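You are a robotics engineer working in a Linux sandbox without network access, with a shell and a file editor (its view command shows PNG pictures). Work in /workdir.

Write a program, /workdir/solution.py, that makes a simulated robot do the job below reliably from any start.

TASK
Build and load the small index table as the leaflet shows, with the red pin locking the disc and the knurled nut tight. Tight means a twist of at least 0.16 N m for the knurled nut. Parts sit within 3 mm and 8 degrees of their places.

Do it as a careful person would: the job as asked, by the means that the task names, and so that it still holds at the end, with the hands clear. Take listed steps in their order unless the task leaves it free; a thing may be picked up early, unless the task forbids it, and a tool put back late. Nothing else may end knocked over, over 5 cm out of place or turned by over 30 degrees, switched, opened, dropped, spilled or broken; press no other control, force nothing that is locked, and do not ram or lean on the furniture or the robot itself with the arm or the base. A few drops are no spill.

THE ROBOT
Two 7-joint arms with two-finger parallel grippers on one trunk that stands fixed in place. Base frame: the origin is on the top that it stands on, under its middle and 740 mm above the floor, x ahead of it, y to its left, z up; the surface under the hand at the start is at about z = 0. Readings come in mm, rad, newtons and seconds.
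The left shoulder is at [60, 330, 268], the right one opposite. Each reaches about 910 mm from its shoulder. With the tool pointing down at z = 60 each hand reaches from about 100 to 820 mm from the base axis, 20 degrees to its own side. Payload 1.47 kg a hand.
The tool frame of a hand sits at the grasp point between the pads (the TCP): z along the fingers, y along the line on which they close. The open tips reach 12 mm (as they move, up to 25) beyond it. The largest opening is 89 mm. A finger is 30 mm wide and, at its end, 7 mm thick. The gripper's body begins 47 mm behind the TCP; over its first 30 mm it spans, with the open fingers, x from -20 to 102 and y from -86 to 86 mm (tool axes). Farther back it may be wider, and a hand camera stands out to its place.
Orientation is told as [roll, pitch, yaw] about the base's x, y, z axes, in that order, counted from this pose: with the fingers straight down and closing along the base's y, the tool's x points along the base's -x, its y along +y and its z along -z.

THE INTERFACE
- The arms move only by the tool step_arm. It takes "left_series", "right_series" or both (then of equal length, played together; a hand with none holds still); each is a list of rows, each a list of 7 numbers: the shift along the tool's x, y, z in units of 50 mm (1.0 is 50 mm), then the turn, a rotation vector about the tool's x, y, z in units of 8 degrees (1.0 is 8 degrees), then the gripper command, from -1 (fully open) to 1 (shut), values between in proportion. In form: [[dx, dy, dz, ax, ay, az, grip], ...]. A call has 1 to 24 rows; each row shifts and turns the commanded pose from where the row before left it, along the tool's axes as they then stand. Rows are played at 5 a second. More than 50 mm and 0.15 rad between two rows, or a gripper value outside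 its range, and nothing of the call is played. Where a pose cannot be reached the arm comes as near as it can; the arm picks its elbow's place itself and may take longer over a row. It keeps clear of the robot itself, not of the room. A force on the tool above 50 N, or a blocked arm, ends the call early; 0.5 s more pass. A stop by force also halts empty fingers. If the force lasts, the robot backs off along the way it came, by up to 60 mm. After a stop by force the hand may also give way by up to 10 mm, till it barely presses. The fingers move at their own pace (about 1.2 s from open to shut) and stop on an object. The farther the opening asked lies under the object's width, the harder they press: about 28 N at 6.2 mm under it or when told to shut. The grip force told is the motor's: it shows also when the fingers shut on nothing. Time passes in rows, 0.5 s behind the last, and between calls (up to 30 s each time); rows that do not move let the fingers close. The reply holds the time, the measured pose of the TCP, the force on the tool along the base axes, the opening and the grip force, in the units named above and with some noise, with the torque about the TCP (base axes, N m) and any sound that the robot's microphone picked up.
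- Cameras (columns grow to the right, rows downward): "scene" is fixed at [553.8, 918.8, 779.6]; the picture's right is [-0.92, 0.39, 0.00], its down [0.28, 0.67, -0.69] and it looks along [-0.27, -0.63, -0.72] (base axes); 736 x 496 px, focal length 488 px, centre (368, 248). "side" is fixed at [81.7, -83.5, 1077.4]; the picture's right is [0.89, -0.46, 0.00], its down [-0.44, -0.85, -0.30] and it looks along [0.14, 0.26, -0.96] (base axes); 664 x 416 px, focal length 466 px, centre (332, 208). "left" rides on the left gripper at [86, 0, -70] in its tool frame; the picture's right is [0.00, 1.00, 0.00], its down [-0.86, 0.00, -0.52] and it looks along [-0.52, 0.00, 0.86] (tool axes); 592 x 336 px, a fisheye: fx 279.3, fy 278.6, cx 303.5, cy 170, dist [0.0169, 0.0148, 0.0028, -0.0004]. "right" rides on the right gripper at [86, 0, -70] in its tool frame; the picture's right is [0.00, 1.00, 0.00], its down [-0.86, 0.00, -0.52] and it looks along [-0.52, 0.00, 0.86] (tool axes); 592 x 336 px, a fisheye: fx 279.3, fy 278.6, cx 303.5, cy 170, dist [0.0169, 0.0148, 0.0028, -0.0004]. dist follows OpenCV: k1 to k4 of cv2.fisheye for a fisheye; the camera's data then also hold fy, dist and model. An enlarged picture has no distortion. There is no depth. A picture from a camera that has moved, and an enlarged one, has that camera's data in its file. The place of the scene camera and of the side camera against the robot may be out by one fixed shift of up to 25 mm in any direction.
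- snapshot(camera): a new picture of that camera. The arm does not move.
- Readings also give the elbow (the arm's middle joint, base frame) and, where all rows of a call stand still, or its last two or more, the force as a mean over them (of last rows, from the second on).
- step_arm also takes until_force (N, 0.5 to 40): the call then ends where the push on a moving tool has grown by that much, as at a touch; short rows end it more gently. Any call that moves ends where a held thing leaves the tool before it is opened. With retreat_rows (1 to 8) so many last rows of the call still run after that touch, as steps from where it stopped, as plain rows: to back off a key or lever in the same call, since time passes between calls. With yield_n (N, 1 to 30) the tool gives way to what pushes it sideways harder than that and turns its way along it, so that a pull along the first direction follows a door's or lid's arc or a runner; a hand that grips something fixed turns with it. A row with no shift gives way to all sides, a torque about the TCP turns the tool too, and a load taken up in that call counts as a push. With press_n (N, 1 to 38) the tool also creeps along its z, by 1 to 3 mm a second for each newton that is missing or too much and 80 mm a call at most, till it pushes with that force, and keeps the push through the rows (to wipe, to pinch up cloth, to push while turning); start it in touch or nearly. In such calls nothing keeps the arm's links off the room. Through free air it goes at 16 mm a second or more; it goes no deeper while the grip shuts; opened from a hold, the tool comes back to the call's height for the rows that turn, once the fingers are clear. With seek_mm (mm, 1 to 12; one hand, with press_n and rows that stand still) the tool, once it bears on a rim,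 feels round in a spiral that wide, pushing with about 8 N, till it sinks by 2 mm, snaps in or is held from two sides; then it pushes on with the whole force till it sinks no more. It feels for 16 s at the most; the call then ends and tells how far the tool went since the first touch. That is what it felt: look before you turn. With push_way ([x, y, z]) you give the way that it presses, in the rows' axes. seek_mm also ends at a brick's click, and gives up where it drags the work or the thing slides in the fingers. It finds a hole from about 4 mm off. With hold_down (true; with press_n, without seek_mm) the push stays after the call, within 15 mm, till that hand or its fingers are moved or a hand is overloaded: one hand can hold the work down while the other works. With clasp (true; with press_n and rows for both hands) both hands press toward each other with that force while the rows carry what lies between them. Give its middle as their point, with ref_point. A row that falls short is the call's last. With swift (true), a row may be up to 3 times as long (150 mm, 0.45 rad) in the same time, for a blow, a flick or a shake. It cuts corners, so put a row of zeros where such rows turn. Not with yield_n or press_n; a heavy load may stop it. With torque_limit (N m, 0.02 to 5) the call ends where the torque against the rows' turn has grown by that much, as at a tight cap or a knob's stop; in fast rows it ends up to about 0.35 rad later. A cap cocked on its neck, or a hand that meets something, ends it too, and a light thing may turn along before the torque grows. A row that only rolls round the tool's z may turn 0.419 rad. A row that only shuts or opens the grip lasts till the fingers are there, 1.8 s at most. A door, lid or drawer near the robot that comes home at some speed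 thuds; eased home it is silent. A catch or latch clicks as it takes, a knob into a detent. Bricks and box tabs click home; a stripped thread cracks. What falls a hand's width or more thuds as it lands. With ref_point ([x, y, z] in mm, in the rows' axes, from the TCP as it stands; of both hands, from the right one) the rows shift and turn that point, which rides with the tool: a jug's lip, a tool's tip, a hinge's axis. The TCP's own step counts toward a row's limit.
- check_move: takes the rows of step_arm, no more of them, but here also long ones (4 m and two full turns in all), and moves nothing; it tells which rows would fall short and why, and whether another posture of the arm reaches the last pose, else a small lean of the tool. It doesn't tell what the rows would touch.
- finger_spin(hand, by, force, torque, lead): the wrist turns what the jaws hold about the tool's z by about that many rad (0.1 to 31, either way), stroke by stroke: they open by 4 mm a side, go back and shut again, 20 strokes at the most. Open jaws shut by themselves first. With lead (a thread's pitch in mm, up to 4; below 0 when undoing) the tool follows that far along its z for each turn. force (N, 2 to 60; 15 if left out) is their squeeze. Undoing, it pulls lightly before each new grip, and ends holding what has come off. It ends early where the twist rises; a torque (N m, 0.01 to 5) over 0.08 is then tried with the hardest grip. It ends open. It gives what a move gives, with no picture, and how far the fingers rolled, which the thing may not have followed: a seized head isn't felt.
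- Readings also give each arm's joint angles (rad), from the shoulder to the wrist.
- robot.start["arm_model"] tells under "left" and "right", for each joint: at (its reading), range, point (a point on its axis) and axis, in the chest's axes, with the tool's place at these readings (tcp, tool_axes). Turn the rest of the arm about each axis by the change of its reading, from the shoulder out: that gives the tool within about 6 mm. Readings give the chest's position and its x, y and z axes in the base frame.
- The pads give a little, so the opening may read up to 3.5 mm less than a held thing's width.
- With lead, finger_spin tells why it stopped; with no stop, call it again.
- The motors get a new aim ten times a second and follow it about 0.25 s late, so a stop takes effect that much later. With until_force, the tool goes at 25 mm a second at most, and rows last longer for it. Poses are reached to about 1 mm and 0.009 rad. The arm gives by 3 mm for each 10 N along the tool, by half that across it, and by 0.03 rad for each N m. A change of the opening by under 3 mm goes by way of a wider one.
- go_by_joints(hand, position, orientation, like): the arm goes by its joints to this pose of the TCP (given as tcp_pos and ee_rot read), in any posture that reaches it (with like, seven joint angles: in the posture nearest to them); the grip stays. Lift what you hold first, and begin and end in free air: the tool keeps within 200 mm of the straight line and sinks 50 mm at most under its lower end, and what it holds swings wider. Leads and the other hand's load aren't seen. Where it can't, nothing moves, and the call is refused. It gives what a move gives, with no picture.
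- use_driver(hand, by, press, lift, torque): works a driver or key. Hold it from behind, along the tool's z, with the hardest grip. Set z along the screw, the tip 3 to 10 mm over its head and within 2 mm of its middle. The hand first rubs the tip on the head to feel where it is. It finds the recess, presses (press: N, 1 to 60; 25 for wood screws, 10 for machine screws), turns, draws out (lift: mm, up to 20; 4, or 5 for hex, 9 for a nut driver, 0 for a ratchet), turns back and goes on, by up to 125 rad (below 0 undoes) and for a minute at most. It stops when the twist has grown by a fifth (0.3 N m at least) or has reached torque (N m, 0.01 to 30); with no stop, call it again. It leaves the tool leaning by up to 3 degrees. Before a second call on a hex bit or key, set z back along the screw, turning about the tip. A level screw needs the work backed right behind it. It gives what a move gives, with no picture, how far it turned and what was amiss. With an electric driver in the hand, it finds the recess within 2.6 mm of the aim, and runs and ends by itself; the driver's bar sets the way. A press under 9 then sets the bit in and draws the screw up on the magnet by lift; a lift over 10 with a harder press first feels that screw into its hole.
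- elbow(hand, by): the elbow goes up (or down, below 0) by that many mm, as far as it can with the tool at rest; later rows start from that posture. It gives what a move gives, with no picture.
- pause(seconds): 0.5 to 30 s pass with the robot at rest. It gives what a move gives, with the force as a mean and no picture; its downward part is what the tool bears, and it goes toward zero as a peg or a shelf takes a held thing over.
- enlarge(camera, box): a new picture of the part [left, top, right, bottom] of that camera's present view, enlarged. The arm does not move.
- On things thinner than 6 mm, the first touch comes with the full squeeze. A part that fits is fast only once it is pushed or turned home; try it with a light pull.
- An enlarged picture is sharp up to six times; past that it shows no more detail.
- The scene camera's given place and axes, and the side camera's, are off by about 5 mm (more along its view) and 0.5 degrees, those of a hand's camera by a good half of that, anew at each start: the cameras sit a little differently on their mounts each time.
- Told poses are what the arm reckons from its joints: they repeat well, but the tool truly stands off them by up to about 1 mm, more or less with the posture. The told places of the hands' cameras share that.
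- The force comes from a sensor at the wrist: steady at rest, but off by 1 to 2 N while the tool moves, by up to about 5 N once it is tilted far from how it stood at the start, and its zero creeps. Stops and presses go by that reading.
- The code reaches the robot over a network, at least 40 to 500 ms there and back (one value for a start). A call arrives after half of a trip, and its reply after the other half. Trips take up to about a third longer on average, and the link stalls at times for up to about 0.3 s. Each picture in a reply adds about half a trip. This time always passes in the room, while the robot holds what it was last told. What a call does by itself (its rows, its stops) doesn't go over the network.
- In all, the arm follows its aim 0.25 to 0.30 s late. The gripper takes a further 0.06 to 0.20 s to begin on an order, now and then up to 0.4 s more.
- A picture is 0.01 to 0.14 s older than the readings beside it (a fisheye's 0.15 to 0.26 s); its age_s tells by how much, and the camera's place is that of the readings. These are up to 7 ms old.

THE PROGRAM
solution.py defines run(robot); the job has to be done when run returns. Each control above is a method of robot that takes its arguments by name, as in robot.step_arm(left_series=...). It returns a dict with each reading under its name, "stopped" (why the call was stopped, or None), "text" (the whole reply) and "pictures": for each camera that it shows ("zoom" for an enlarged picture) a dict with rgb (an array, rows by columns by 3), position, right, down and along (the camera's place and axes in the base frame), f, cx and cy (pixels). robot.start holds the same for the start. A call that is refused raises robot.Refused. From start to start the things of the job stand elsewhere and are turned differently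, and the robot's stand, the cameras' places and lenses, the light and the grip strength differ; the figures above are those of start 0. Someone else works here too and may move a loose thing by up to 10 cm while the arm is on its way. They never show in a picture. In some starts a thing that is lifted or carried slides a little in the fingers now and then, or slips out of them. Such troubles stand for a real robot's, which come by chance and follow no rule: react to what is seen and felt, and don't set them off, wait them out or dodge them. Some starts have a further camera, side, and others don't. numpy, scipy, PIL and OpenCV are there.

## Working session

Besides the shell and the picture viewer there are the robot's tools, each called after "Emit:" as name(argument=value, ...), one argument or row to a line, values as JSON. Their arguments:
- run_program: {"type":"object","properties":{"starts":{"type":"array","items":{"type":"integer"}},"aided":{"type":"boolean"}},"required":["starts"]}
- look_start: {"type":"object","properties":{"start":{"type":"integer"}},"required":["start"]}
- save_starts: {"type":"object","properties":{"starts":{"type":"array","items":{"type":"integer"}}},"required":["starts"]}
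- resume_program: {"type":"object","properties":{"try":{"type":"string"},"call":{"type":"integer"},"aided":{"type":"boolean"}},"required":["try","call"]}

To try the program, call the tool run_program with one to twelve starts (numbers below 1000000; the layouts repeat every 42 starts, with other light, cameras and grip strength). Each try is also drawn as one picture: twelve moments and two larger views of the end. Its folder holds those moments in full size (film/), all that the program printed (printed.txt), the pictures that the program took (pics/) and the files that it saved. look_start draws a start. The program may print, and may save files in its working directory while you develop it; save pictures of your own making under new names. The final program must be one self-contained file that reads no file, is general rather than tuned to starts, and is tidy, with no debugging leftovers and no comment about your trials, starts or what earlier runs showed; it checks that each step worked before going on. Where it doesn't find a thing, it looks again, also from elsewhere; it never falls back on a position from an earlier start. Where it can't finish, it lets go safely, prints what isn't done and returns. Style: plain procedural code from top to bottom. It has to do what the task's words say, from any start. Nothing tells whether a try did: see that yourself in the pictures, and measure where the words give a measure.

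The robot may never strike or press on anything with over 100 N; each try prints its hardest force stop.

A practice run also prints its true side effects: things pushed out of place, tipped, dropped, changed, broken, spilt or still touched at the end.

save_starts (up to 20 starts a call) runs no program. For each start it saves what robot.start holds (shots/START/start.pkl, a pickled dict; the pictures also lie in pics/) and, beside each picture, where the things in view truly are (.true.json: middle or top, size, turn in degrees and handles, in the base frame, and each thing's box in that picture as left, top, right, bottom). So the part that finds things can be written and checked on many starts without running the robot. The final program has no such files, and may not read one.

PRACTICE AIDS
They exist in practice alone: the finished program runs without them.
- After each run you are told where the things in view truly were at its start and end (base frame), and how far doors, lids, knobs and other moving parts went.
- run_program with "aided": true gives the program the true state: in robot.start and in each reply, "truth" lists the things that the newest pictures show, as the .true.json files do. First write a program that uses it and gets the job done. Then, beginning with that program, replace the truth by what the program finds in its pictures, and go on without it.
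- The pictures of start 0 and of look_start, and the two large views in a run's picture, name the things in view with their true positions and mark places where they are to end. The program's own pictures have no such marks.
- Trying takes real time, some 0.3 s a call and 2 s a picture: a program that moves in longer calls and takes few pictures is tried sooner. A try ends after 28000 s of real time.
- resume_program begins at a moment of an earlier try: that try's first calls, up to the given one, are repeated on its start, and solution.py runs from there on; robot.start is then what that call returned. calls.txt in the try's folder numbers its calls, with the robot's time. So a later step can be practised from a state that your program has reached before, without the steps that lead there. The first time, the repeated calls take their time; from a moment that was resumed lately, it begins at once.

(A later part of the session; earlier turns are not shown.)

View /workdir/runs/036_start30/film.png

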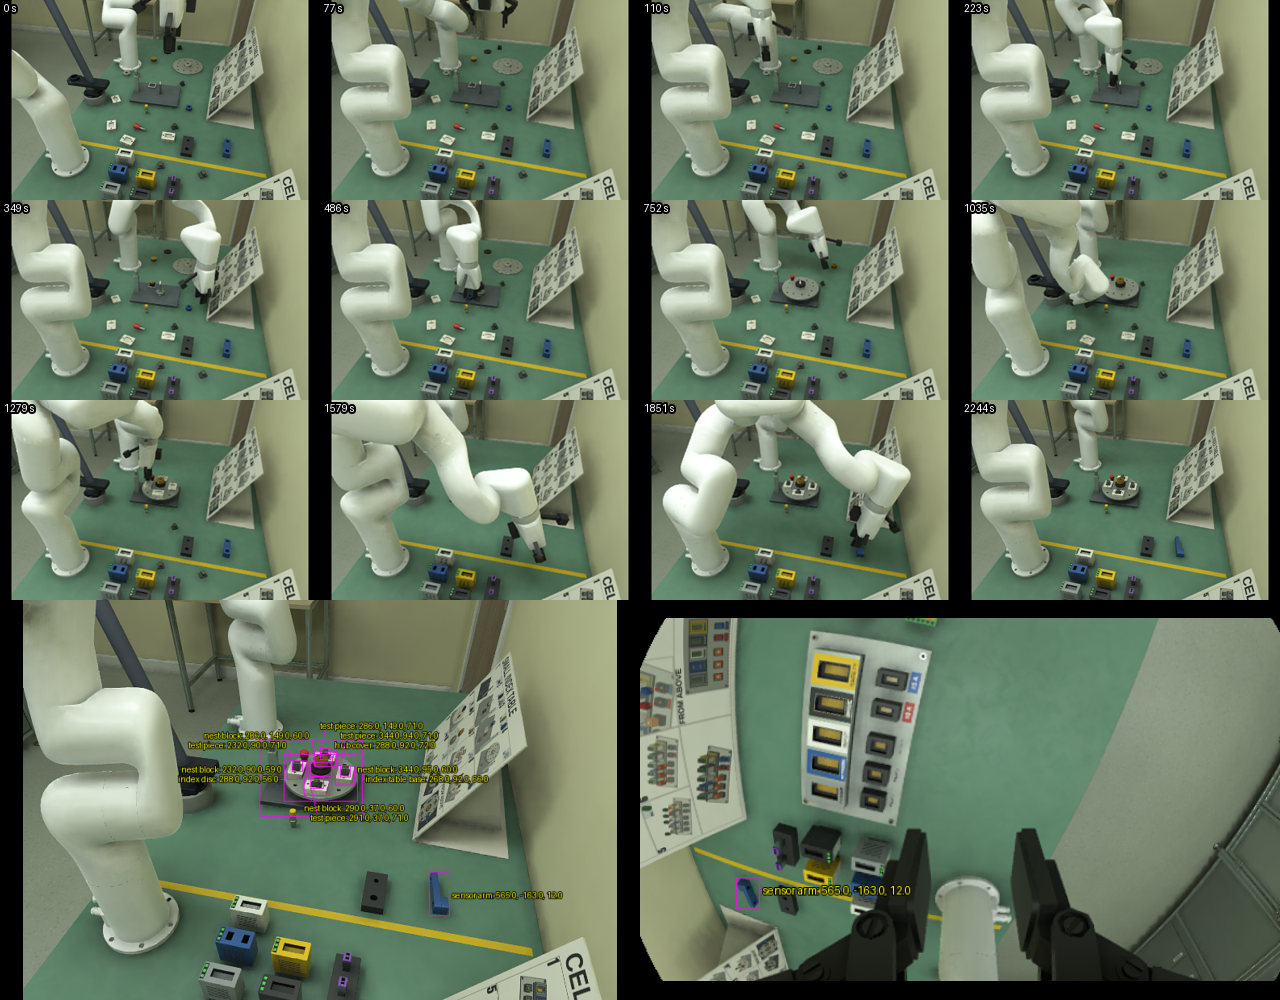

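View /workdir/runs/036_start22/film.png

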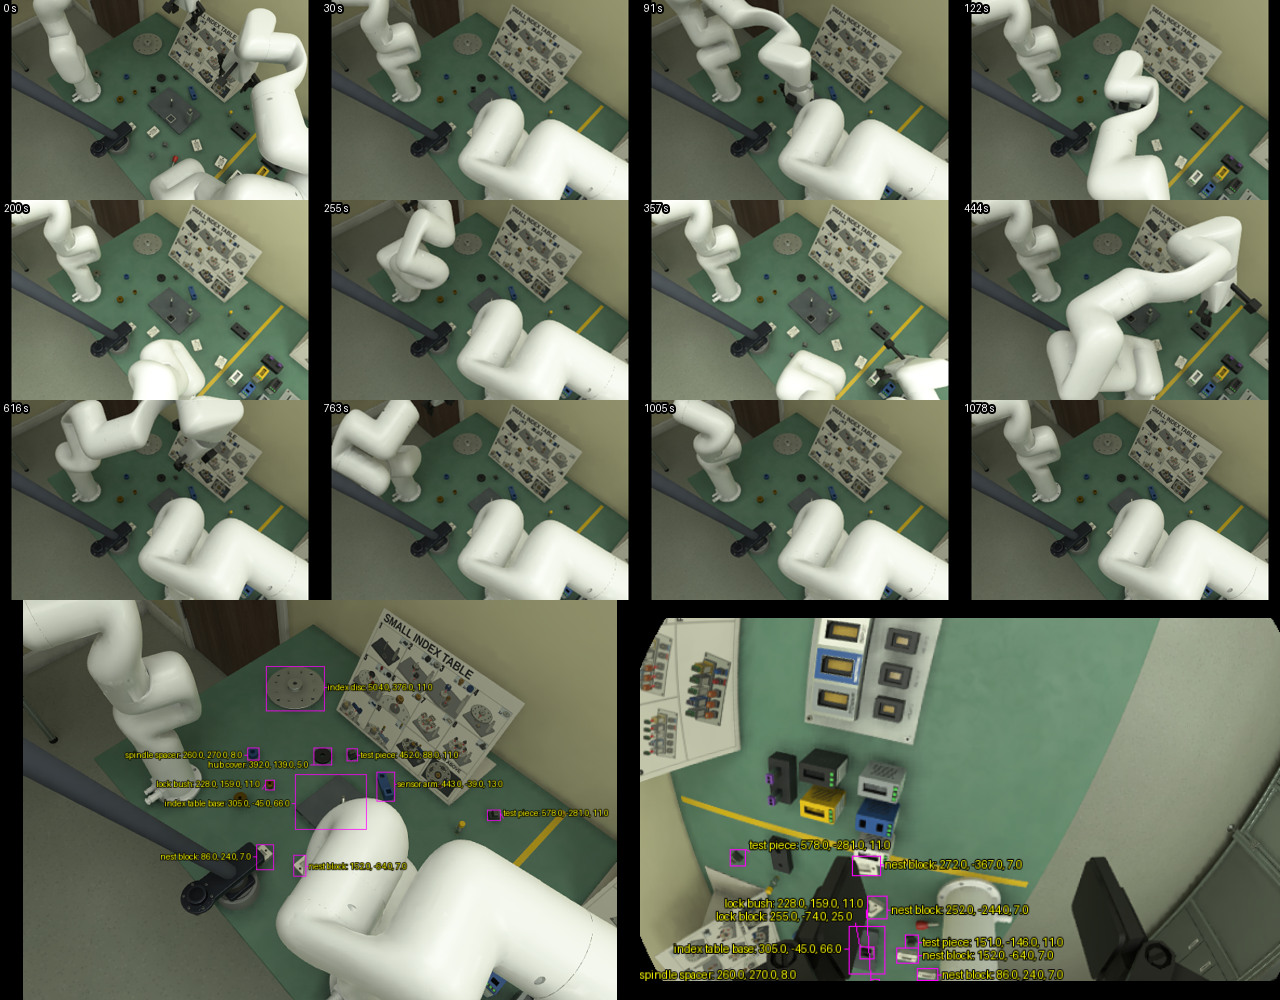

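```bash
cd /workdir; cat src/p2_parts.py src/p3b_find.py
```

```text
# ------------------------------------------------------------------ the parts

def prism(is_round, length, width, bottom, top, x, y, edges, solid):
    """An upright prism, with points along those of its edges that show: top, bottom, vertical."""
    a, b, points, ways = length / 2, width / 2, [np.zeros((0, 3))], [np.zeros((0, 3))]

    def add(px, py, pz, way):
        points.append(np.column_stack(np.broadcast_arrays(x + px, y + py, pz)))
        ways.append(np.broadcast_to(way, points[-1].shape))

    for z in [z for z, mark in ((top, "t"), (bottom, "b")) if mark in edges]:
        if is_round:
            t = np.linspace(0, 2 * np.pi, int(np.clip(a * 3 + 8, 12, 60)), endpoint=False)
            add(a * np.cos(t), a * np.sin(t), z, np.column_stack([-np.sin(t), np.cos(t), 0 * t]))
            continue
        along, across = (np.linspace(-0.76, 0.76, int(np.clip(h, 6, 20))) * h for h in (a, b))
        for side in (-1, 1):
            add(along, side * b, z, [1.0, 0, 0])
            add(side * a, across, z, [0, 1.0, 0])
    heights = bottom + (top - bottom) * np.linspace(0.2, 0.8, int(np.clip((top - bottom) / 2.2, 3, 16)))
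    if "v" in edges and not is_round:
        for i, j in itertools.product((-1, 1), repeat=2):
            add(i * a, j * b, heights, [0, 0, 1.0])
    return SimpleNamespace(round=is_round, half=np.array([a, b]), bottom=bottom, top=top, solid=solid,
                           middle=np.array([x, y], float), points=np.vstack(points), ways=np.vstack(ways),
                           flanks=heights if is_round and "v" in edges else None)


def box(length, width, bottom, top, x=0.0, y=0.0, edges="tbv", solid=True):
    return prism(False, length, width, bottom, top, x, y, edges, solid)


def rod(diameter, bottom, top, x=0.0, y=0.0, edges="tbv", solid=True):
    return prism(True, diameter, diameter, bottom, top, x, y, edges, solid)


def hole(diameter, top, x=0.0, y=0.0):
    return rod(diameter, 0, top, x, y, "t", False)


def bore(diameter, top, x=0.0, y=0.0):
    return rod(diameter, 0, top, x, y, "tb", False)


def pocket(length, width, bottom, top, x=0.0, y=0.0):
    return box(length, width, bottom, top, x, y, "t", False)


SPINDLE, SOCKET, POST = (-20.0, 0.0), (29.5, -49.5), (92.0, 0.0)
LOCK_HOLES = [(a * 49.5, b * 49.5) for a in (-1, 1) for b in (-1, 1)]
DOWELS = [p for a in (-1, 1) for b in (-1, 1) for p in ((a * 56, b * 19), (a * 19, b * 56))]

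# Each part stands on its own origin, the way up that it is fitted.
SHAPES = {
    "base": [box(218, 148, 0, 15, edges="t"), box(35.4, 35.4, 15, 22.8, *SOCKET, edges="tb"),
             pocket(27.5, 27.5, 15, 22.8, *SOCKET), rod(11.9, 15, 72.8, *SPINDLE),
             rod(7.8, 73, 89, *SPINDLE, edges="v"), hole(5.9, 91, *SPINDLE),
             box(19.3, 19.3, 15, 105, *POST), box(12, 12, 105, 130.2, *POST, edges="tv")],
    "block": [box(26, 26, 0, 20), hole(15.8, 20)],
    "bearing": [rod(41.4, 0, 14, edges="tb"), bore(12.7, 14)],
    "bush": [rod(21, 14.5, 22), bore(8.65, 22), rod(14, 0, 14.5, edges="bv")],
    "spacer": [rod(28, 0, 16), bore(12.7, 16)],
    "disc": [rod(170, 0, 8, edges="t"), rod(43, 8, 22, edges="tb"), hole(12.6, 22)]
            + [hole(9.3, 8, *p) for p in LOCK_HOLES] + [rod(5, 8, 16.5, *p, edges="bv") for p in DOWELS],
    "pin": [rod(8, 2, 24, edges="v"), rod(4.5, 0, 2, edges="b"), rod(16, 24, 31, edges="bv"),
            rod(18, 31, 34, edges=""), rod(22, 34, 48.2, edges="tv"), rod(18, 48.2, 50.2, edges="t")],
    "cover": [rod(48, 0, 9), bore(12.7, 9)],
    "nut": [rod(34, 6.5, 21.5), bore(8.5, 21.5), rod(17.5, 0, 6.5, edges="bv")],
    "nest": [box(50, 36, 0, 13, edges="tb"), pocket(26, 20, 7, 13), bore(5.9, 13, 19), bore(5.9, 13, -19)],
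    "piece": [box(25.3, 19.3, 0, 8), box(11.7, 15.7, 8, 22)],
    "arm": [box(80, 24, 0, 13, edges="tb"), box(24, 24, 13, 25, 28, edges="t"),
            box(12.8, 12.8, 0, 25, 28, edges="tb", solid=False), bore(13.6, 13, -28.5)],
    "sensor": [rod(12, 0, 17, edges="bv"), rod(18, 17, 22, edges=""), rod(12, 22, 36.3, edges="v"),
               rod(14, 36.3, 47), rod(11.7, 47, 48.5, edges="")],
    "holder": [box(80, 40, 0, 19, edges="tb"), hole(13.6, 19, -17.5), hole(9.5, 19, 17.5)],
    "socket": [box(35.4, 35.4, 15, 22.8, edges="tb"), pocket(27.5, 27.5, 15, 22.8)],
    "wheel": [rod(170, 0, 8, edges="t"), rod(43, 8, 22, edges="tb"), hole(12.6, 22)],
}
COUNT = dict(base=1, disc=1, block=1, bearing=1, bush=1, spacer=1, pin=1, cover=1, nut=1, nest=4, piece=4,
             arm=1, sensor=1, holder=1)

UPRIGHT = np.eye(4)


def on_side(height):
    return pose((0, 0, height), turn(y=90))


# How parts lie on the bench: model, pose, the turn after which it looks the same, colours and where they show.
RESTS = [
    ("socket", UPRIGHT, 90, [("white", (0, 15.7, 23))]),
    ("wheel", UPRIGHT, 0, [("grey", (14, 0, 22))]),
    ("block", UPRIGHT, 90, [("dark", (10.5, 0, 20))]),
    ("bearing", UPRIGHT, 0, [("grey", (14, 0, 14)), ("grey", (-14, 0, 14))]),
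    ("bush", UPRIGHT, 0, [("yellow", (7.3, 0, 22)), ("yellow", (-7.3, 0, 22)), ("yellow", (0, 7.3, 22))]),
    ("spacer", UPRIGHT, 0, [("blue", (10, 0, 16)), ("blue", (-10, 0, 16))]),
    ("pin", on_side(11), 360, [("red", (0, 0, 41)), ("red", (0, 0, 28)), ("grey", (0, 0, 6)), ("grey", (0, 0, 16))]),
    ("cover", UPRIGHT, 0, [("dark", (15, 0, 9)), ("dark", (-15, 0, 9))]),
    ("nut", UPRIGHT, 0, [("yellow", (10, 0, 21.5)), ("yellow", (-10, 0, 21.5))]),
    ("nest", UPRIGHT, 180, [("white", (0, 14, 13)), ("white", (0, -14, 13))]),
    ("piece", UPRIGHT, 180, [("grey", (0, 0, 22))]),
    ("arm", UPRIGHT, 360, [("blue", (-5, 0, 13)), ("blue", (37, 0, 25))]),
    ("sensor", UPRIGHT, 0, [("yellow", (0, 0, 48.5))]),
    ("holder", UPRIGHT, 360, [("dark", (0, 0, 19)), ("dark", (32, 0, 19)), ("dark", (-32, 0, 19))]),
]

LAID = {kind: rest for kind, rest, _, _ in RESTS} | dict(base=UPRIGHT, disc=UPRIGHT)
COLOUR = dict(block="dark", bearing="grey", bush="yellow", spacer="blue", disc="grey", wheel="grey", pin="red",
              cover="dark", nut="yellow", nest="grey", piece="grey", arm="blue", sensor="yellow")
# The turn after which a part fits its seat again; a part that is not listed fits at any turn.
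SYMMETRY = dict(block=90, disc=90, nest=180, piece=180, arm=360)
TWO_SIDED = ("bearing", "spacer", "cover")
# Parts whose bare metal mirrors the bench, so that little of their own colour shows.
SHINY = ("piece", "sensor")
# How deep a part sinks into a hole before its head bears.
SHANK = dict(bush=14.5, pin=24, sensor=18.5)
DELICATE = (*SHANK, "nut")
# The lean from which a part still comes to stand when it is let go; 25 degrees for the others.
RIGHTS_ITSELF = dict(bush=11, pin=11, sensor=11, nut=17, arm=17)


def hull_points(shapes, spacing=5.0):
    """Points spread over the surfaces of the solids."""
    points = []
    for s in [s for s in shapes if s.solid]:
        spans = (*zip(-s.half, s.half), (s.bottom, s.top))
        grid = np.stack(np.meshgrid(*(np.linspace(a, b, int(np.ceil((b - a) / spacing)) + 1) for a, b in spans)), -1)
        skin = np.ones(grid.shape[:3], bool)
        skin[1:-1, 1:-1, 1:-1] = False
        grid = grid[skin]
        if s.round:
            grid[:, :2] *= (abs(grid[:, :2]).max(1) / np.maximum(np.hypot(grid[:, 0], grid[:, 1]), 1e-9))[:, None]
        points.append(grid + [*s.middle, 0])
    return np.vstack(points)


HULL = {kind: hull_points(shapes) for kind, shapes in SHAPES.items()}
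MIDDLE = {kind: (points.min(0) + points.max(0)) / 2 for kind, points in HULL.items()}
RADIUS = {kind: float(np.linalg.norm(HULL[kind] - MIDDLE[kind], axis=1).max()) for kind in HULL}


def middle(kind, place):
    """The middle of a part in this pose."""
    return carry(place, MIDDLE[kind])


def in_material(kind, points, depth=2.5):
    """Which of the points, given in the part's frame, lie this deep in the part and clear of its holes."""
    inside, hollow = np.zeros((2, len(points)), bool)
    for s in SHAPES[kind]:
        offset, z = abs(points[:, :2] - s.middle), points[:, 2]
        inset = np.minimum(s.half[0] - np.hypot(*offset.T) if s.round else (s.half - offset).min(1), z - s.bottom)
        inside |= s.solid & (np.minimum(inset, s.top - z) > depth)
        hollow |= (not s.solid) & (inset > -depth)
    return inside & ~hollow


def is_buried(kind, place, others):
    """Whether a part in this pose would reach deep into the bench or into one of the other things."""
    spans = zip(HULL[kind].min(0), HULL[kind].max(0))
    grid = np.stack(np.meshgrid(*(np.arange(low, high, 1.5) for low, high in spans)), -1).reshape(-1, 3)
    core = carry(place, grid[in_material(kind, grid)])
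    shared = sum(in_material(t.kind, carry(inverse(t.place), core)).mean() for t in others)
    return shared > 0.05 or carry(place, HULL[kind])[:, 2].min() < -4


def lying(kind, axes):
    """The pose of a part that is turned to these axes and rests on the origin."""
    points = (HULL[kind] - MIDDLE[kind]) @ axes.T
    return pose((0, 0, -points[:, 2].min()), axes) @ pose(-MIDDLE[kind])


def lean(place):
    """How far a part's axis is from upright."""
    return float(np.degrees(np.arccos(np.clip(place[2, 2], -1, 1))))


def attitudes(kind):
    """Ways in which a part may stand, stick in a hole, lean or lie after a fall."""
    leans = (20, 45, 75, 90, 102, 116, 140, 163, 180)[:4 if kind in TWO_SIDED else None]
    leans, sides = (9, 18, 27, 36, 45) if kind == "wheel" else leans, range(0, SYMMETRY.get(kind, 90), 90)
    standing = [level(0, 0, -sunk) for sunk in {0, SHANK.get(kind, 0)}]
    turns = [turn(y=angle) @ turn(z=side) for angle in leans for side in sides]
    turns += [turn(y=slope) @ turn(x=side) for slope in (-50, -25, 25, 50) for side in (-90, 90) if kind == "arm"]
    return standing + [lying(kind, axes) for axes in turns]


def grip(width, bottom, top, lows, way=None, breadth=0.0, x=0.0, slides=(0, -8, 8), gap=3.5, cost=0.0):
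    """Two faces that the pads can hold, or a round flank if no way is given: their distance, their extent, how
    low the finger tips may go, how far aside the pads may sit, and how far they open to let go."""
    frames = [level(x, 0, (bottom + top) / 2, yaw - 90) for yaw in (range(0, 180, 15) if way is None else [way])]
    face = [(u, 0, v) for u in np.linspace(-0.5, 0.5, 9) * breadth for v in np.linspace(-0.5, 0.5, 21) * (top - bottom)]
    return SimpleNamespace(width=width, frames=frames, face=np.array(face), lows=lows, slides=slides, gap=gap,
                           cost=cost)


def by_ends(length, breadth, x=0.0):
    """A grip on the top and the bottom of a part that lies on its side."""
    spec = grip(length, -breadth / 2, breadth / 2, (), 90, breadth, cost=2)
    spec.frames = [pose((x, 0, length / 2), turn(x=90))]
    return spec


GRIPS = {
    "block": [grip(26, 0, 20, (10,), way, 26) for way in (0, 90)] + [by_ends(20, 24)],
    "bearing": [grip(42, 0, 14, (7.8, 2)), by_ends(14, 36)],
    "bush": [grip(21, 14.5, 22, (15.8, 8)), grip(14, 0, 14.5, ()), by_ends(22, 10)],
    "spacer": [grip(28, 0, 16, (4,)), by_ends(16, 24)],
    "disc": [grip(43, 8, 22, (10,))],
    "pin": [grip(22, 34, 48.2, (33,)), grip(8, 2, 24, (), cost=2), by_ends(50.2, 5)],
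    "cover": [grip(48, 0, 9, (1.6,)), by_ends(9, 42)],
    "nut": [grip(34, 6.5, 21.5, (9,)), by_ends(21.5, 15)],
    "nest": [grip(50, 0, 13, (2.5,), 0, 36, slides=(0, -10, 10, -19, 19, -22, 22), gap=2.5),
             grip(36, 0, 13, (2.5,), 90, 50), by_ends(13, 34)],
    "piece": [grip(12, 8, 22, (10,), 0, 16), grip(16, 8, 22, (10,), 90, 12),
              grip(25.4, 0, 8, (), 0, 19), grip(19.4, 0, 8, (), 90, 25), by_ends(22, 12)],
    "arm": [grip(24, 0, 25, (4,), 90, 24, 28), grip(24, 13, 25, (15,), 0, 24, 28, cost=1),
            grip(24, 0, 13, (2,), 90, 30, -12, cost=2), by_ends(13, 22, -10), by_ends(25, 22, 28)],
    "sensor": [grip(14, 36.3, 47, (33,)), grip(12, 24, 36.3, (), cost=3), by_ends(48.5, 9)],
}


def step(name, kind, host, seat, depth):
    """One step of the leaflet: the seat is told in the base's frame, depth is how far the part sinks into it."""
    return SimpleNamespace(name=name, kind=kind, host=host, seat=seat, depth=depth)


NEST_SEATS = [level(*SPINDLE, 53, 90 * k) @ level(56, 0, 0, 90) for k in range(4)]
STEPS = [
    step("lock block", "block", "base", level(*SOCKET, 15), 8),
    step("thrust bearing", "bearing", "base", level(*SPINDLE, 15), 76),
    step("lock bush", "bush", "lock block", level(*SOCKET, 20.5), 14.5),
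    step("spindle spacer", "spacer", "base", level(*SPINDLE, 29), 62),
    step("index disc", "disc", "base", level(*SPINDLE, 45), 46),
    step("red pin", "pin", "index disc", level(*SOCKET, 29), 24),
    step("hub cover", "cover", "base", level(*SPINDLE, 67), 24),
    step("knurled nut", "nut", "base", level(*SPINDLE, 76), 15),
    *(step(f"nest block {k + 1}", "nest", "index disc", seat, 9) for k, seat in enumerate(NEST_SEATS)),
    *(step(f"test piece {k + 1}", "piece", f"nest block {k + 1}", shifted(seat, z=7), 6)
      for k, seat in enumerate(NEST_SEATS)),
    step("sensor arm", "arm", "base", level(64, 0, 105), 26),
    step("sensor", "sensor", "sensor arm", level(35.5, 0, 99.5), 18.5),
]


def colour_masks(view):
    """Sorts the pixels by their colour as measured against the green of the bench."""
    logs = np.log(view.image + 4)
    tint = np.dstack([logs[..., 0] - logs[..., 1], logs[..., 2] - logs[..., 1], logs[..., 1]])
    few = tint[::4, ::4].reshape(-1, 3)
    green = few[(few[:, 0] < -0.16) & (few[:, 1] < -0.05) & (few[:, 1] > -0.42) & (few[:, 2] > 3.7)]
    bench = np.median(green, axis=0) if len(green) > 200 else np.array([-0.3, -0.24, 4.8])
    red, blue, light = np.moveaxis(tint - bench, 2, 0)
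    plain = (red > 0.12) & (red < 0.42) & (blue > -0.04) & (blue < 0.32)
    return dict(bench=(red < 0.12) & (red > -0.3) & (abs(blue) < 0.13) & (light > -0.75) & (light < 0.6),
                white=plain & (light > -0.1), grey=plain & (light > -0.65),
                dark=(red > 0.05) & (red < 0.42) & (abs(blue - 0.1) < 0.25) & (light < -0.15),
                yellow=(red > 0.3) & (red < 0.85) & (blue < -0.35), blue=(blue > 0.35) & (red < 0.15), red=red > 0.85)


def edge_maps(view):
    """Where the picture has edges, one map for each of eight directions."""
    dx, dy = (cv2.Sobel(view.image, cv2.CV_32F, *order, scale=0.125) for order in ((1, 0), (0, 1)))
    xx, yy, xy = (dx * dx).sum(2), (dy * dy).sum(2), (dx * dy).sum(2)
    angle, slope = 0.5 * np.arctan2(2 * xy, xx - yy), np.sqrt(xx + yy)
    rows, columns = np.indices(slope.shape, np.float32)
    for side in (-1, 1):
        beside = cv2.remap(np.sqrt(xx + yy), columns + side * np.cos(angle), rows + side * np.sin(angle),
                           cv2.INTER_LINEAR)
        slope = slope * (slope >= beside)
    strength = np.clip((slope - 1) / 4, 0, 1)
    maps = [strength * np.clip(np.cos(2 * (angle - k * np.pi / 8)) * 2.5 - 1.2, 0, 1) for k in range(8)]
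    return np.array([cv2.GaussianBlur(cv2.dilate(m.astype(np.float32), np.ones((3, 3))), (0, 0), 0.7) for m in maps])


def likely_places(view, maps, seeds, kind, rests, period, spot, floors=None):
    """Slides the model's edges over the seed pixels; gives the poses that match, the best first."""
    found = []
    floors = np.zeros(seeds.shape, int) if floors is None else floors
    patches = ndimage.label(seeds, np.ones((3, 3)))[0][::2, ::2]
    rows, columns = np.nonzero(patches)
    groups = (patches[rows, columns] * 100 + rows // 50 * 10 + columns // 50) * 1000 + floors[2 * rows, 2 * columns]
    size = maps.shape[1:]
    for group, rest in itertools.product(np.unique(groups), rests):
        pixels = 2 * np.column_stack([columns, rows])[groups == group]
        if len(pixels) < 4:
            continue
        floor, mark = group % 1000, carry(rest, spot)
        anchor = unproject(view, pixels.mean(0)[None], floor + mark[2])[0]
        for yaw in np.arange(0, max(period, 1), 6 if RADIUS[kind] > 40 else 10):
            place = level(anchor[0], anchor[1], floor, yaw) @ shifted(rest, -mark[0], -mark[1])
            _, edge, normals = shown_edges(view, kind, place)
            way = np.round(np.arctan2(normals[:, 1], normals[:, 0]) * 8 / np.pi).astype(int) % 8
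            at = np.round(edge - pixels.mean(0)).astype(int) @ [1, size[1]] + way * size[0] * size[1]
            scores = maps.take((pixels @ [1, size[1]])[:, None] + at, mode="clip").mean(1)
            if scores.max() > 0.3:
                there = unproject(view, pixels[None, scores.argmax()], floor + mark[2])[0]
                found.append((scores.max(), shifted(place, *(there - anchor))))
    return [place for _, place in sorted(found, key=lambda entry: -entry[0])]


def by_spot(kind, places, spots, each):
    """Sorts poses into a few lists, one for each spot, keeping their order."""
    heaps = []
    for place in places:
        heap = next((h for h in heaps if np.linalg.norm((middle(kind, h[0]) - middle(kind, place))[:2]) < 9), None)
        if heap is None and len(heaps) < spots:
            heaps.append([place])
        elif heap is not None and len(heap) < each:
            heap.append(place)
    return heaps


def rim_pixels(view, kind, place, gap):
    """Pixels just outside the model's silhouette."""
    corners = cv2.convexHull(project(view, carry(place, HULL[kind])).astype(np.float32))[:, 0]
    lengths = np.r_[0, np.cumsum(np.linalg.norm(np.roll(corners, -1, 0) - corners, axis=1))]
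    along = np.linspace(0, lengths[-1], 40, endpoint=False)
    rim = np.column_stack([np.interp(along, lengths[:-1], corners[:, k], period=lengths[-1]) for k in (0, 1)])
    outward = rim - corners.mean(0)
    return rim + outward / np.linalg.norm(outward, axis=1, keepdims=True) * gap


def on_bench(view, kind, place, spans, screens=()):
    """Fits a thing that can only slide and turn on the bench."""
    return fit(view, kind, place, [8, 8, 0.01, 0.01, 0.01, 8], screens, spans, pose(middle(kind, place)))


def detect(view, kinds):
    """The things of these kinds that lie in the view, as (score, kind, pose)."""
    masks, maps = colour_masks(view), edge_maps(view)
    pixel = view.camera[2, 3] / view.focal
    inland = ndimage.distance_transform_edt(~masks["bench"]) * pixel
    spans = np.array([3, 2.2, 1.6, 1.2, 1.0]) * pixel
    found = []
    for model, rest, period, marks in RESTS:
        kind = {"socket": "base", "wheel": "disc"}.get(model, model)
        if kind not in kinds:
            continue
        colour, spot = marks[0]
        seeds = masks[colour] & (inland < (55 if model == "socket" else RADIUS[model] + 5))
        for (place,) in by_spot(model, likely_places(view, maps, seeds, model, [rest], period, spot), 8, 1):
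            place, score = on_bench(view, model, place, spans)
            if score < 0.5 or not sample(masks[colour], project(view, carry(place, [spot])))[0]:
                continue
            near = np.array(list(itertools.product((-1, 0, 1), repeat=2))) * 1.5 / pixel
            wrong = sum(not sample(masks[c], project(view, carry(place, [p])) + near).any() for c, p in marks)
            if kind != model:
                offset, yaws = (SOCKET, range(0, 360, 90)) if kind == "base" else ((0, 0), range(0, 90, 6))
                turned = [place @ level(0, 0, 0, yaw) @ level(-offset[0], -offset[1]) for yaw in yaws]
                place, score = max((on_bench(view, kind, t, np.r_[6, 5, 4, spans]) for t in turned),
                                   key=lambda result: result[1])
            rim = rim_pixels(view, kind, place, 4 / pixel)
            inside = in_frame(view, rim)
            if inside.mean() > (0.3 if kind != model else 0.8):
                free = sample(masks["bench"] | masks["yellow"], rim[inside]).mean()
                score *= min(1, 0.45 + 0.65 * free) * (0.8 + 0.2 * inside.mean()) * 0.8 ** wrong
                found.append((score, kind, place))
    return [entry for entry in found if entry[0] > 0.5]


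def best_guesses(found, spare=0):
    """Keeps, of several readings of one thing, the best, and of each kind as many as there are and some to spare."""
    kept = []
    for score, kind, place in sorted(found, key=lambda entry: (entry[1] not in ("base", "disc"), -entry[0])):
        here = middle(kind, place)[:2]
        clear = all(np.linalg.norm(here - middle(k, p)[:2]) > 0.55 * (RADIUS[kind] + RADIUS[k]) for _, k, p in kept)
        if clear and sum(k == kind for _, k, _ in kept) < COUNT[kind] + spare:
            kept.append((score, kind, place))
    return sorted(kept, key=lambda entry: -entry[0])


def known_share(view, kind, place, others):
    """How many of the model's edges in this pose lie on edges of other things."""
    points, pixels, normals = shown_edges(view, kind, place)
    known, scale = np.zeros(len(points), bool), apart(view.camera, place) / view.focal
    for other in [t for t in others if apart(t.place, place) < RADIUS[t.kind] + 100]:
        _, theirs, across = shown_edges(view, other.kind, other.place)
        gap = (pixels[:, None] - theirs) * scale
        close = (abs((gap * across).sum(2)) < 2) & (np.linalg.norm(gap, axis=2) < 5)
        known |= (close & (abs(normals @ across.T) > 0.9)).any(1)
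    return known.mean()


def any_way_up(view, kind, guesses, screens, spans=(3.5, 2.5, 1.8, 1.2, 0.8, 0.6, 0.5), also=()):
    """Fits freely from each guess; gives the poses and scores, first those that explain most of the picture."""
    def merit(place, score):
        count = sum(len(shown_edges(v, kind, place, s)[0]) for v, s in [(view, screens), *also])
        return (score - 0.65) * np.sqrt(count)

    fits = [fit(view, kind, g, [6, 6, 4, 8, 8, 8], screens, spans, pose(middle(kind, g)), also) for g in guesses]
    return sorted(fits, key=lambda result: -merit(*result))


def trust(view, kind, place, score, screens, others, tinted):
    """A fit's score, less what speaks against it: other things hide it or explain its edges, or its colour lacks."""
    known = known_share(view, kind, place, others)
    shown = len(shown_edges(view, kind, place, screens)[0]) / len(shown_edges(view, kind, place)[0])
    colour = sample(tinted, project(view, carry(place, HULL[kind]))).mean()
    doubts = np.array([known - 0.55, 0.5 - shown, (0.1 if kind in SHINY else 0.3) - colour])
    return 1 - (1 - score) / (1 - np.clip(known - 0.2, 0, 0.6)) - np.maximum(doubts, 0).sum()


def disc_poses(view, wheel, screens):
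    """The turns of the disc about its own axis that best suit the picture, once its rim and hub are found."""
    for _ in range(2):
        wheel = any_way_up(view, "wheel", [wheel], screens, (8, 6, 4, 3, 2, 1.5))[0][0]
    spins = [wheel @ level(0, 0, 0, yaw) for yaw in range(0, 90, 5)]
    return [place for place, _ in any_way_up(view, "disc", spins, screens, (4, 3, 2, 1.5, 1.2))[:3]]


def pooled(kind, spots):
    """Joins the spots that lie along one slender part, since either end of it may pass for the whole seen end-on."""
    kept = []
    for guesses in spots:
        gaps = [np.linalg.norm((middle(kind, other[0]) - middle(kind, guesses[0]))[:2]) for other in kept]
        if kind in SHANK and min(gaps, default=np.inf) < RADIUS[kind]:
            kept[np.argmin(gaps)] += guesses[:3]
        else:
            kept.append(guesses)
    return kept


def detect_fallen(view, kind, others, strangers):
    """Spots where a part may lie in any attitude, also on other things, each with the likely poses there."""
    kind = "wheel" if kind == "disc" else kind
    pixel, fingers = view.camera[2, 3] / view.focal, [finger_screen(view.tool, FULL_OPEN)]
    floors = relief(view, [([s for s in SHAPES[t.kind] if s.half.min() >= 12], t.place) for t in others])
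    pixels = np.indices(floors.shape)[::-1].reshape(2, -1).T
    foreign = sum(sample(strangers, unproject(view, pixels, z)[:, :2] - MAP_CORNER) > 0 for z in (0, 25, 50, 75))
    free = ((floors > 0) | (foreign == 0).reshape(floors.shape)) & ~silhouettes(view, fingers + [(POLES, np.eye(4))])
    tinted = ndimage.binary_opening(colour_masks(view)[COLOUR[kind]] & free, iterations=2)
    seeds = grown(tinted.astype(np.uint8), int((16 if kind == "sensor" else 7) / pixel))
    places = likely_places(view, edge_maps(view), seeds, kind, attitudes(kind), 360, MIDDLE[kind], floors)
    spots = []
    for guesses in by_spot(kind, places, 16, 12):
        near = [t for t in others if apart(t.place, guesses[0]) < RADIUS[t.kind] + 50]
        screens = fingers + [(SHAPES[t.kind], t.place) for t in near]
        fits = any_way_up(view, kind, guesses, screens, np.array([5, 3.5, 2.5, 1.8, 1.2, 1.0]) * pixel)
        place, score = fits[0]
        score = trust(view, kind, place, score, screens, others, tinted)
        if score > 0.55:
            spots.append((score, disc_poses(view, place, screens) if kind == "wheel" else [p for p, _ in fits[:8]]))
    return pooled(kind, [guesses for _, guesses in sorted(spots, key=lambda spot: -spot[0])])
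```

```bash
cd /workdir; cat src/p5_look.py
```

```text
# ------------------------------------------------------------------ looking round

def overhead(point, height, yaw, tilt=20):
    """The tool's pose that has its camera this high over the point."""
    axes = tool_axes(yaw, tilt)
    return pose(np.array([point[0], point[1], height]) - axes @ MOUNT[:3, 3], axes)


def survey(job, shift=0.0):
    """Yields pictures of the whole bench from above."""
    for hand, stations in (("right", (-470, -215)), ("left", (790, 540, 290, 40))):
        for y, left in itertools.product(stations, (112, 275)):
            station = overhead((340 - abs(shift) / 2, y + shift), 500, -90 * SIDE[hand])
            if job.hand != hand or apart(job.aim[hand], station) > 40:
                use(job, hand)
                open_wide(job, hand)
                travel(job, hand, station)
            yield photo(job, hand, (left, 0, left + 220, 220))


def new_thing(kind, place, lost=False):
    """A part on the bench. It counts as fallen while it does not lie there the way that parts are laid out."""
    return SimpleNamespace(kind=kind, place=place, seat=None, relays=0, lost=lost, fallen=False, measured=False)


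def is_level(thing):
    """Whether the thing stands upright or lies the way it was laid out."""
    return min(lean(thing.place), abs(lean(thing.place) - lean(LAID[thing.kind]))) < 0.1


def lay(thing, place, tolerance=7):
    """Notes where a thing lies, making it level where it is all but level."""
    kind = thing.kind
    if kind in TWO_SIDED and lean(place) > 135:
        place = place @ pose(2 * MIDDLE[kind], turn(x=180))
    thing.place, thing.lost, thing.fallen, thing.measured = place, False, True, False
    for rest in (UPRIGHT, LAID[kind]):
        if abs(lean(place) - lean(rest)) < tolerance:
            centre, flat = middle(kind, place), level(0, 0, 0, heading(place[:3, :3] @ rest[0, :3])) @ rest
            thing.fallen = bool(centre[2] > middle(kind, flat)[2] + 5)
            thing.place = shifted(flat, *(centre - middle(kind, flat)) * [1, 1, thing.fallen])


def take_stock(job, views):
    """Lists the things that the survey shows and maps everything else on the bench."""
    for view in views:
        view.camera = view.tool @ job.mount[view.hand]
    found = best_guesses([entry for view in views for entry in detect(view, COUNT)])
    job.things = [new_thing(kind, place) for _, kind, place in found]
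    job.strangers = map_strangers(views, job.things)
    map_room(job)


def viewpoints(job, hand, point, heights_and_wrists):
    """Goes to each pose over the point that the arm can reach, and yields there."""
    bearing = heading(point - SHOULDER[hand])
    for height, wrist, tilt, aside in heights_and_wrists:
        tool = overhead(point, height, bearing + wrist, tilt)
        tool = tool @ pose(((tilt - 20) * height / 160, aside, 0))
        if (reach_cost(hand, tool) < 2.5 and headroom(job, hand, tool, FULL_OPEN) < 60
                and reachable(job, hand, tool, FULL_OPEN, 0) and travel(job, hand, tool)):
            yield


def calibrate(job, hand):
    """Finds how the hand's camera truly sits, from several views of the largest thing in easy reach."""
    radii = [np.linalg.norm(t.place[:2, 3] - SHOULDER[hand][:2]) for t in job.things]
    near = [(RADIUS[t.kind] - max(0, r - 560) - max(0, 220 - r), k) for k, (t, r) in enumerate(zip(job.things, radii))
            if r < 720 and RADIUS[t.kind] > 20]
    if not near:
        return
    thing, views = job.things[max(near)[1]], []
    low, centre = max(170, 2.1 * RADIUS[thing.kind]), middle(thing.kind, thing.place) * [1, 1, 0]
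    plan = [(low, 65, 0, 0), (low + 60, 115, 15, 70), (low, 160, 0, 0), (low + 60, 205, 15, -70), (low, 250, 0, 0),
            (low, 295, 0, 0)]
    for _ in viewpoints(job, hand, centre, plan):
        views.append(photo_of(job, hand, [centre], RADIUS[thing.kind] + 12))
    seen = [on_bench(view, thing.kind, thing.place, (9, 7, 5, 4, 3, 2, 1.5)) for view in views]
    views = [view for view, (_, score) in zip(views, seen) if score > 0.5]
    if len(views) < 2:
        return
    spread = np.r_[3, 3, 3, 0.4, 0.4, 0.4, 10, 10, 0.1, 0.01, 0.01, 3, [0.5, 0.5, 0.5, 0.1, 0.1, 0.1] * len(views)]
    total, start = np.zeros(len(spread)), thing.place
    starts = [place for place, score in seen if score > 0.5]
    for k, span in enumerate((1.5, 2, 1.5, 1.2, 1.0, 0.8, 0.8)):
        job.mount[hand] = MOUNT @ pose(total[:3], turn(*total[3:6]))
        thing.place = twisted(pose(centre), total[6:12]) @ start
        rows, offsets = [], []
        for n, view in enumerate(views):
            own = slice(12 + 6 * n, 18 + 6 * n)
            view.camera = view.tool @ pose(total[own][:3], turn(*total[own][3:])) @ job.mount[hand]
            matched = thing.place if k else starts[n]
            points, offset, ways, contrast = match_edges(view, thing.kind, matched,
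                                                         [finger_screen(view.tool, FULL_OPEN)], span)
            offset = offset + ((points - carry(thing.place @ inverse(matched), points)) * ways).sum(1)
            block = np.zeros((len(points), len(spread)))
            block[:, :6], block[:, own] = -twist_rows(points, ways, view.camera), -twist_rows(points, ways, view.tool)
            block[:, 6:12] = twist_rows(points, ways, pose(centre))
            rows.append(block[contrast > 1.5])
            offsets.append(offset[contrast > 1.5])
        total += robust_step(np.vstack(rows), np.concatenate(offsets), spread, total, span)
    job.mount[hand] = MOUNT @ pose(total[:3], turn(*total[3:6]))


def stations_over(job, point, height, asides=(0,)):
    """Brings a hand's camera over the point from one side after another, and yields that hand."""
    for hand in sorted(HANDS, key=lambda h: abs(np.linalg.norm(point[:2] - SHOULDER[h][:2]) - 380)):
        open_wide(job, hand)
        ways = [(height, wrist, 20, aside) for wrist in (180, 90, 270, 135, 225, 50, 310) for aside in asides]
        for _ in viewpoints(job, hand, point, ways):
            yield hand


def views_over(job, thing, count):
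    """Yields wide pictures of the place where the thing was."""
    stations = stations_over(job, middle(thing.kind, thing.place), 480 if RADIUS[thing.kind] > 60 else 360)
    return (photo(job, hand, (188, 0, 418, 230)) for hand in itertools.islice(stations, count))


def pose_in_views(looks, kind, guesses):
    """The pose that best suits several pictures: one of the guesses or the first turned over, maybe leaning."""
    (view, screens), *also = looks
    best, over = guesses[0], guesses[0] @ pose(2 * MIDDLE[kind] * [0, 1, 1], turn(x=180))
    guesses = [shifted(place, z=up) for place in [*guesses[:4], over] for up in (0, -6, 6)]
    for _ in range(2):
        frames = [level(*middle(kind, best), heading(best[:3, 0]) + yaw) for yaw in (0, 90)]
        guesses += [place for frame in frames for place in leaning(best, frame, (14, 28))]
        best = any_way_up(view, kind, guesses, screens, (5, 4, 3, 2, 1.5, 1.2, 1.0), also)[0][0]
        guesses = [best]
    return best


def size_up(job, thing, guesses):
    """Fixes how a thing lies by close pictures from three sides; False if they do not show it there."""
    kind, centre = thing.kind, middle(thing.kind, guesses[0])
    stations = stations_over(job, centre, centre[2] + 130 + 1.6 * RADIUS[kind], (75, -75))
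    views = [photo_of(job, hand, [centre], RADIUS[kind] + 18) for hand in itertools.islice(stations, 3)]
    if not views:
        return False
    looks = [(view, screens_for(job, view, thing)) for view in views]
    best = pose_in_views(looks, kind, guesses)
    others = [t for t in job.things if t is not thing]
    scores = [trust(v, kind, *fit(v, kind, best, [1, 1, 0.3, 0.3, 0.3, 1], s, (1.5, 1, 0.7, 0.5)), s, others,
                    colour_masks(v)[COLOUR[kind]]) for v, s in looks]
    if np.mean(sorted(scores)[-2:]) < 0.79 or is_buried(kind, best, [t for t in others if t.seat is not None]):
        return False
    lay(thing, best, 5)
    thing.measured = True
    return True


def worth_a_look(job, point):
    """Whether the spot is within the robot's station and has not led astray twice already."""
    near = point[1] > -700 and any(np.linalg.norm((point - SHOULDER[hand])[:2]) < 690 for hand in HANDS)
    return near and sum(np.linalg.norm((point - spot)[:2]) < 25 for spot in job.letdowns) < 2


def above_bench(view, kind, place):
    """The pose drawn toward the camera until the part is no longer sunk in the bench."""
    sunk, ray = -carry(place, HULL[kind])[:, 2].min(), view.camera[:3, 3] - middle(kind, place)
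    return shifted(place, *ray * max(0, sunk) / ray[2])


def differently_pointing(places):
    """Those of the poses whose axis points another way than that of every pose before them."""
    return [place for k, place in enumerate(places) if all(place[:3, 2] @ other[:3, 2] < 0.85 for other in places[:k])]


def sightings(job, view, thing):
    """The spots of the view where the thing may lie, the surest first, each with its likely poses there."""
    kind, found = thing.kind, []
    laid = [] if thing.fallen and kind != "disc" else best_guesses(detect(view, [kind]), 2)
    spots = [[place] for _, _, place in laid] + detect_fallen(view, kind, job.things, job.strangers)
    for guesses in [spot for spot in spots if worth_a_look(job, middle(kind, spot[0]))][:len(laid) + 5]:
        zoom = photo_of(job, view.hand, [middle(kind, guesses[0])], RADIUS[kind] + 12)
        screens = screens_for(job, zoom, thing)
        fits = any_way_up(zoom, kind, guesses, screens)
        score = trust(zoom, kind, *fits[0], screens, job.things, colour_masks(zoom)[COLOUR[kind]])
        places = [above_bench(zoom, kind, place) for place, _ in fits]
        found.append((score, differently_pointing(places) if kind in SHANK else places))
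    return [guesses for score, guesses in sorted(found, key=lambda entry: -entry[0]) if score > 0.75]


def look_again(job, thing):
    """Looks for a thing that is off the list, round where it was and then all over the bench; True if it is found."""
    fallen = thing.fallen
    map_room(job)
    for view in itertools.chain(views_over(job, thing, 3), survey(job, 60), survey(job, -60)):
        for guesses in sightings(job, view, thing):
            if size_up(job, thing, guesses):
                if not fallen and not thing.fallen:
                    clear_strangers(job, middle(thing.kind, thing.place), RADIUS[thing.kind])
                return True
            job.letdowns.append(middle(thing.kind, guesses[0]))
    job.letdowns.clear()
    return False


def find_base_again(job):
    """Looks for the base anew, and takes what is fitted on it along."""
    base, job.base_in_doubt = job.fitted["base"], False
    for view in views_over(job, base, 2):
        places = [place for score, _, place in best_guesses(detect(view, ["base"])) if score > 0.7]
        if places:
            change = places[0] @ inverse(base.place)
            for thing in job.fitted.values():
                thing.place = change @ thing.place
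            return


def look_at(job, hand, tool, point, radius, load=None, also=()):
    """Hovers near this pose of the tool, backing off so that the camera looks steeply on the point."""
    ahead = turn(z=polar(hand, tool)[[1, 3]].sum()) @ [-1, 0, 0]
    lens = tool[:3, :3] @ MOUNT[:3, 3]
    tool = shifted(tool, z=max(0, point[2] + max(95, 2.2 * radius) - tool[2, 3] - lens[2]))
    for back in (50, 25, 0):
        there = shifted(tool, *-ahead * np.clip(lens @ ahead - 36, 0, back))
        there = shifted(there, z=headroom(job, hand, there, job.opening[hand], load))
        in_sight = MOUNT[0, 3] - carry(inverse(there), point)[0] > 0.8 * radius
        if back and in_sight and reach_cost(hand, there) < 4 and reachable(job, hand, there, job.opening[hand], 0):
            break
    if not travel(job, hand, there, load):
        return None
    return photo_of(job, hand, [point, *(carry(job.aim[hand], p) for p in also)], radius)


def screens_for(job, view, thing):
    """What may hide the thing in this view: the fingers and the things round it."""
    near = [t for t in job.things if t is not thing and t is not job.held
            and np.linalg.norm((middle(t.kind, t.place) - view.camera[:3, 3])[:2]) < 260]
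    return [finger_screen(view.tool, job.opening[view.hand])] + [(SHAPES[t.kind], t.place) for t in near]


def best_fit(view, kind, places, spread, screens, frame, enough):
    """Fits from one first guess after another, until a fit is good enough."""
    best = places[0], 0.0
    for place in places:
        best = max(best, fit(view, kind, place, spread, screens, frame=frame), key=lambda result: result[1])
        if best[1] > enough:
            break
    return best


def around(place, steps=(4, 8)):
    """The pose and rings of further guesses round it."""
    return [place] + [shifted(place, r * np.cos(t), r * np.sin(t)) for r in steps for t in np.arange(6) * np.pi / 3]


def leaning(place, frame, angles):
    """The pose swung by each of the angles, both ways, about the frame's y axis."""
    return [twisted(frame, [0, 0, 0, 0, sign * angle, 0]) @ place for angle in angles for sign in (-1, 1)]
```

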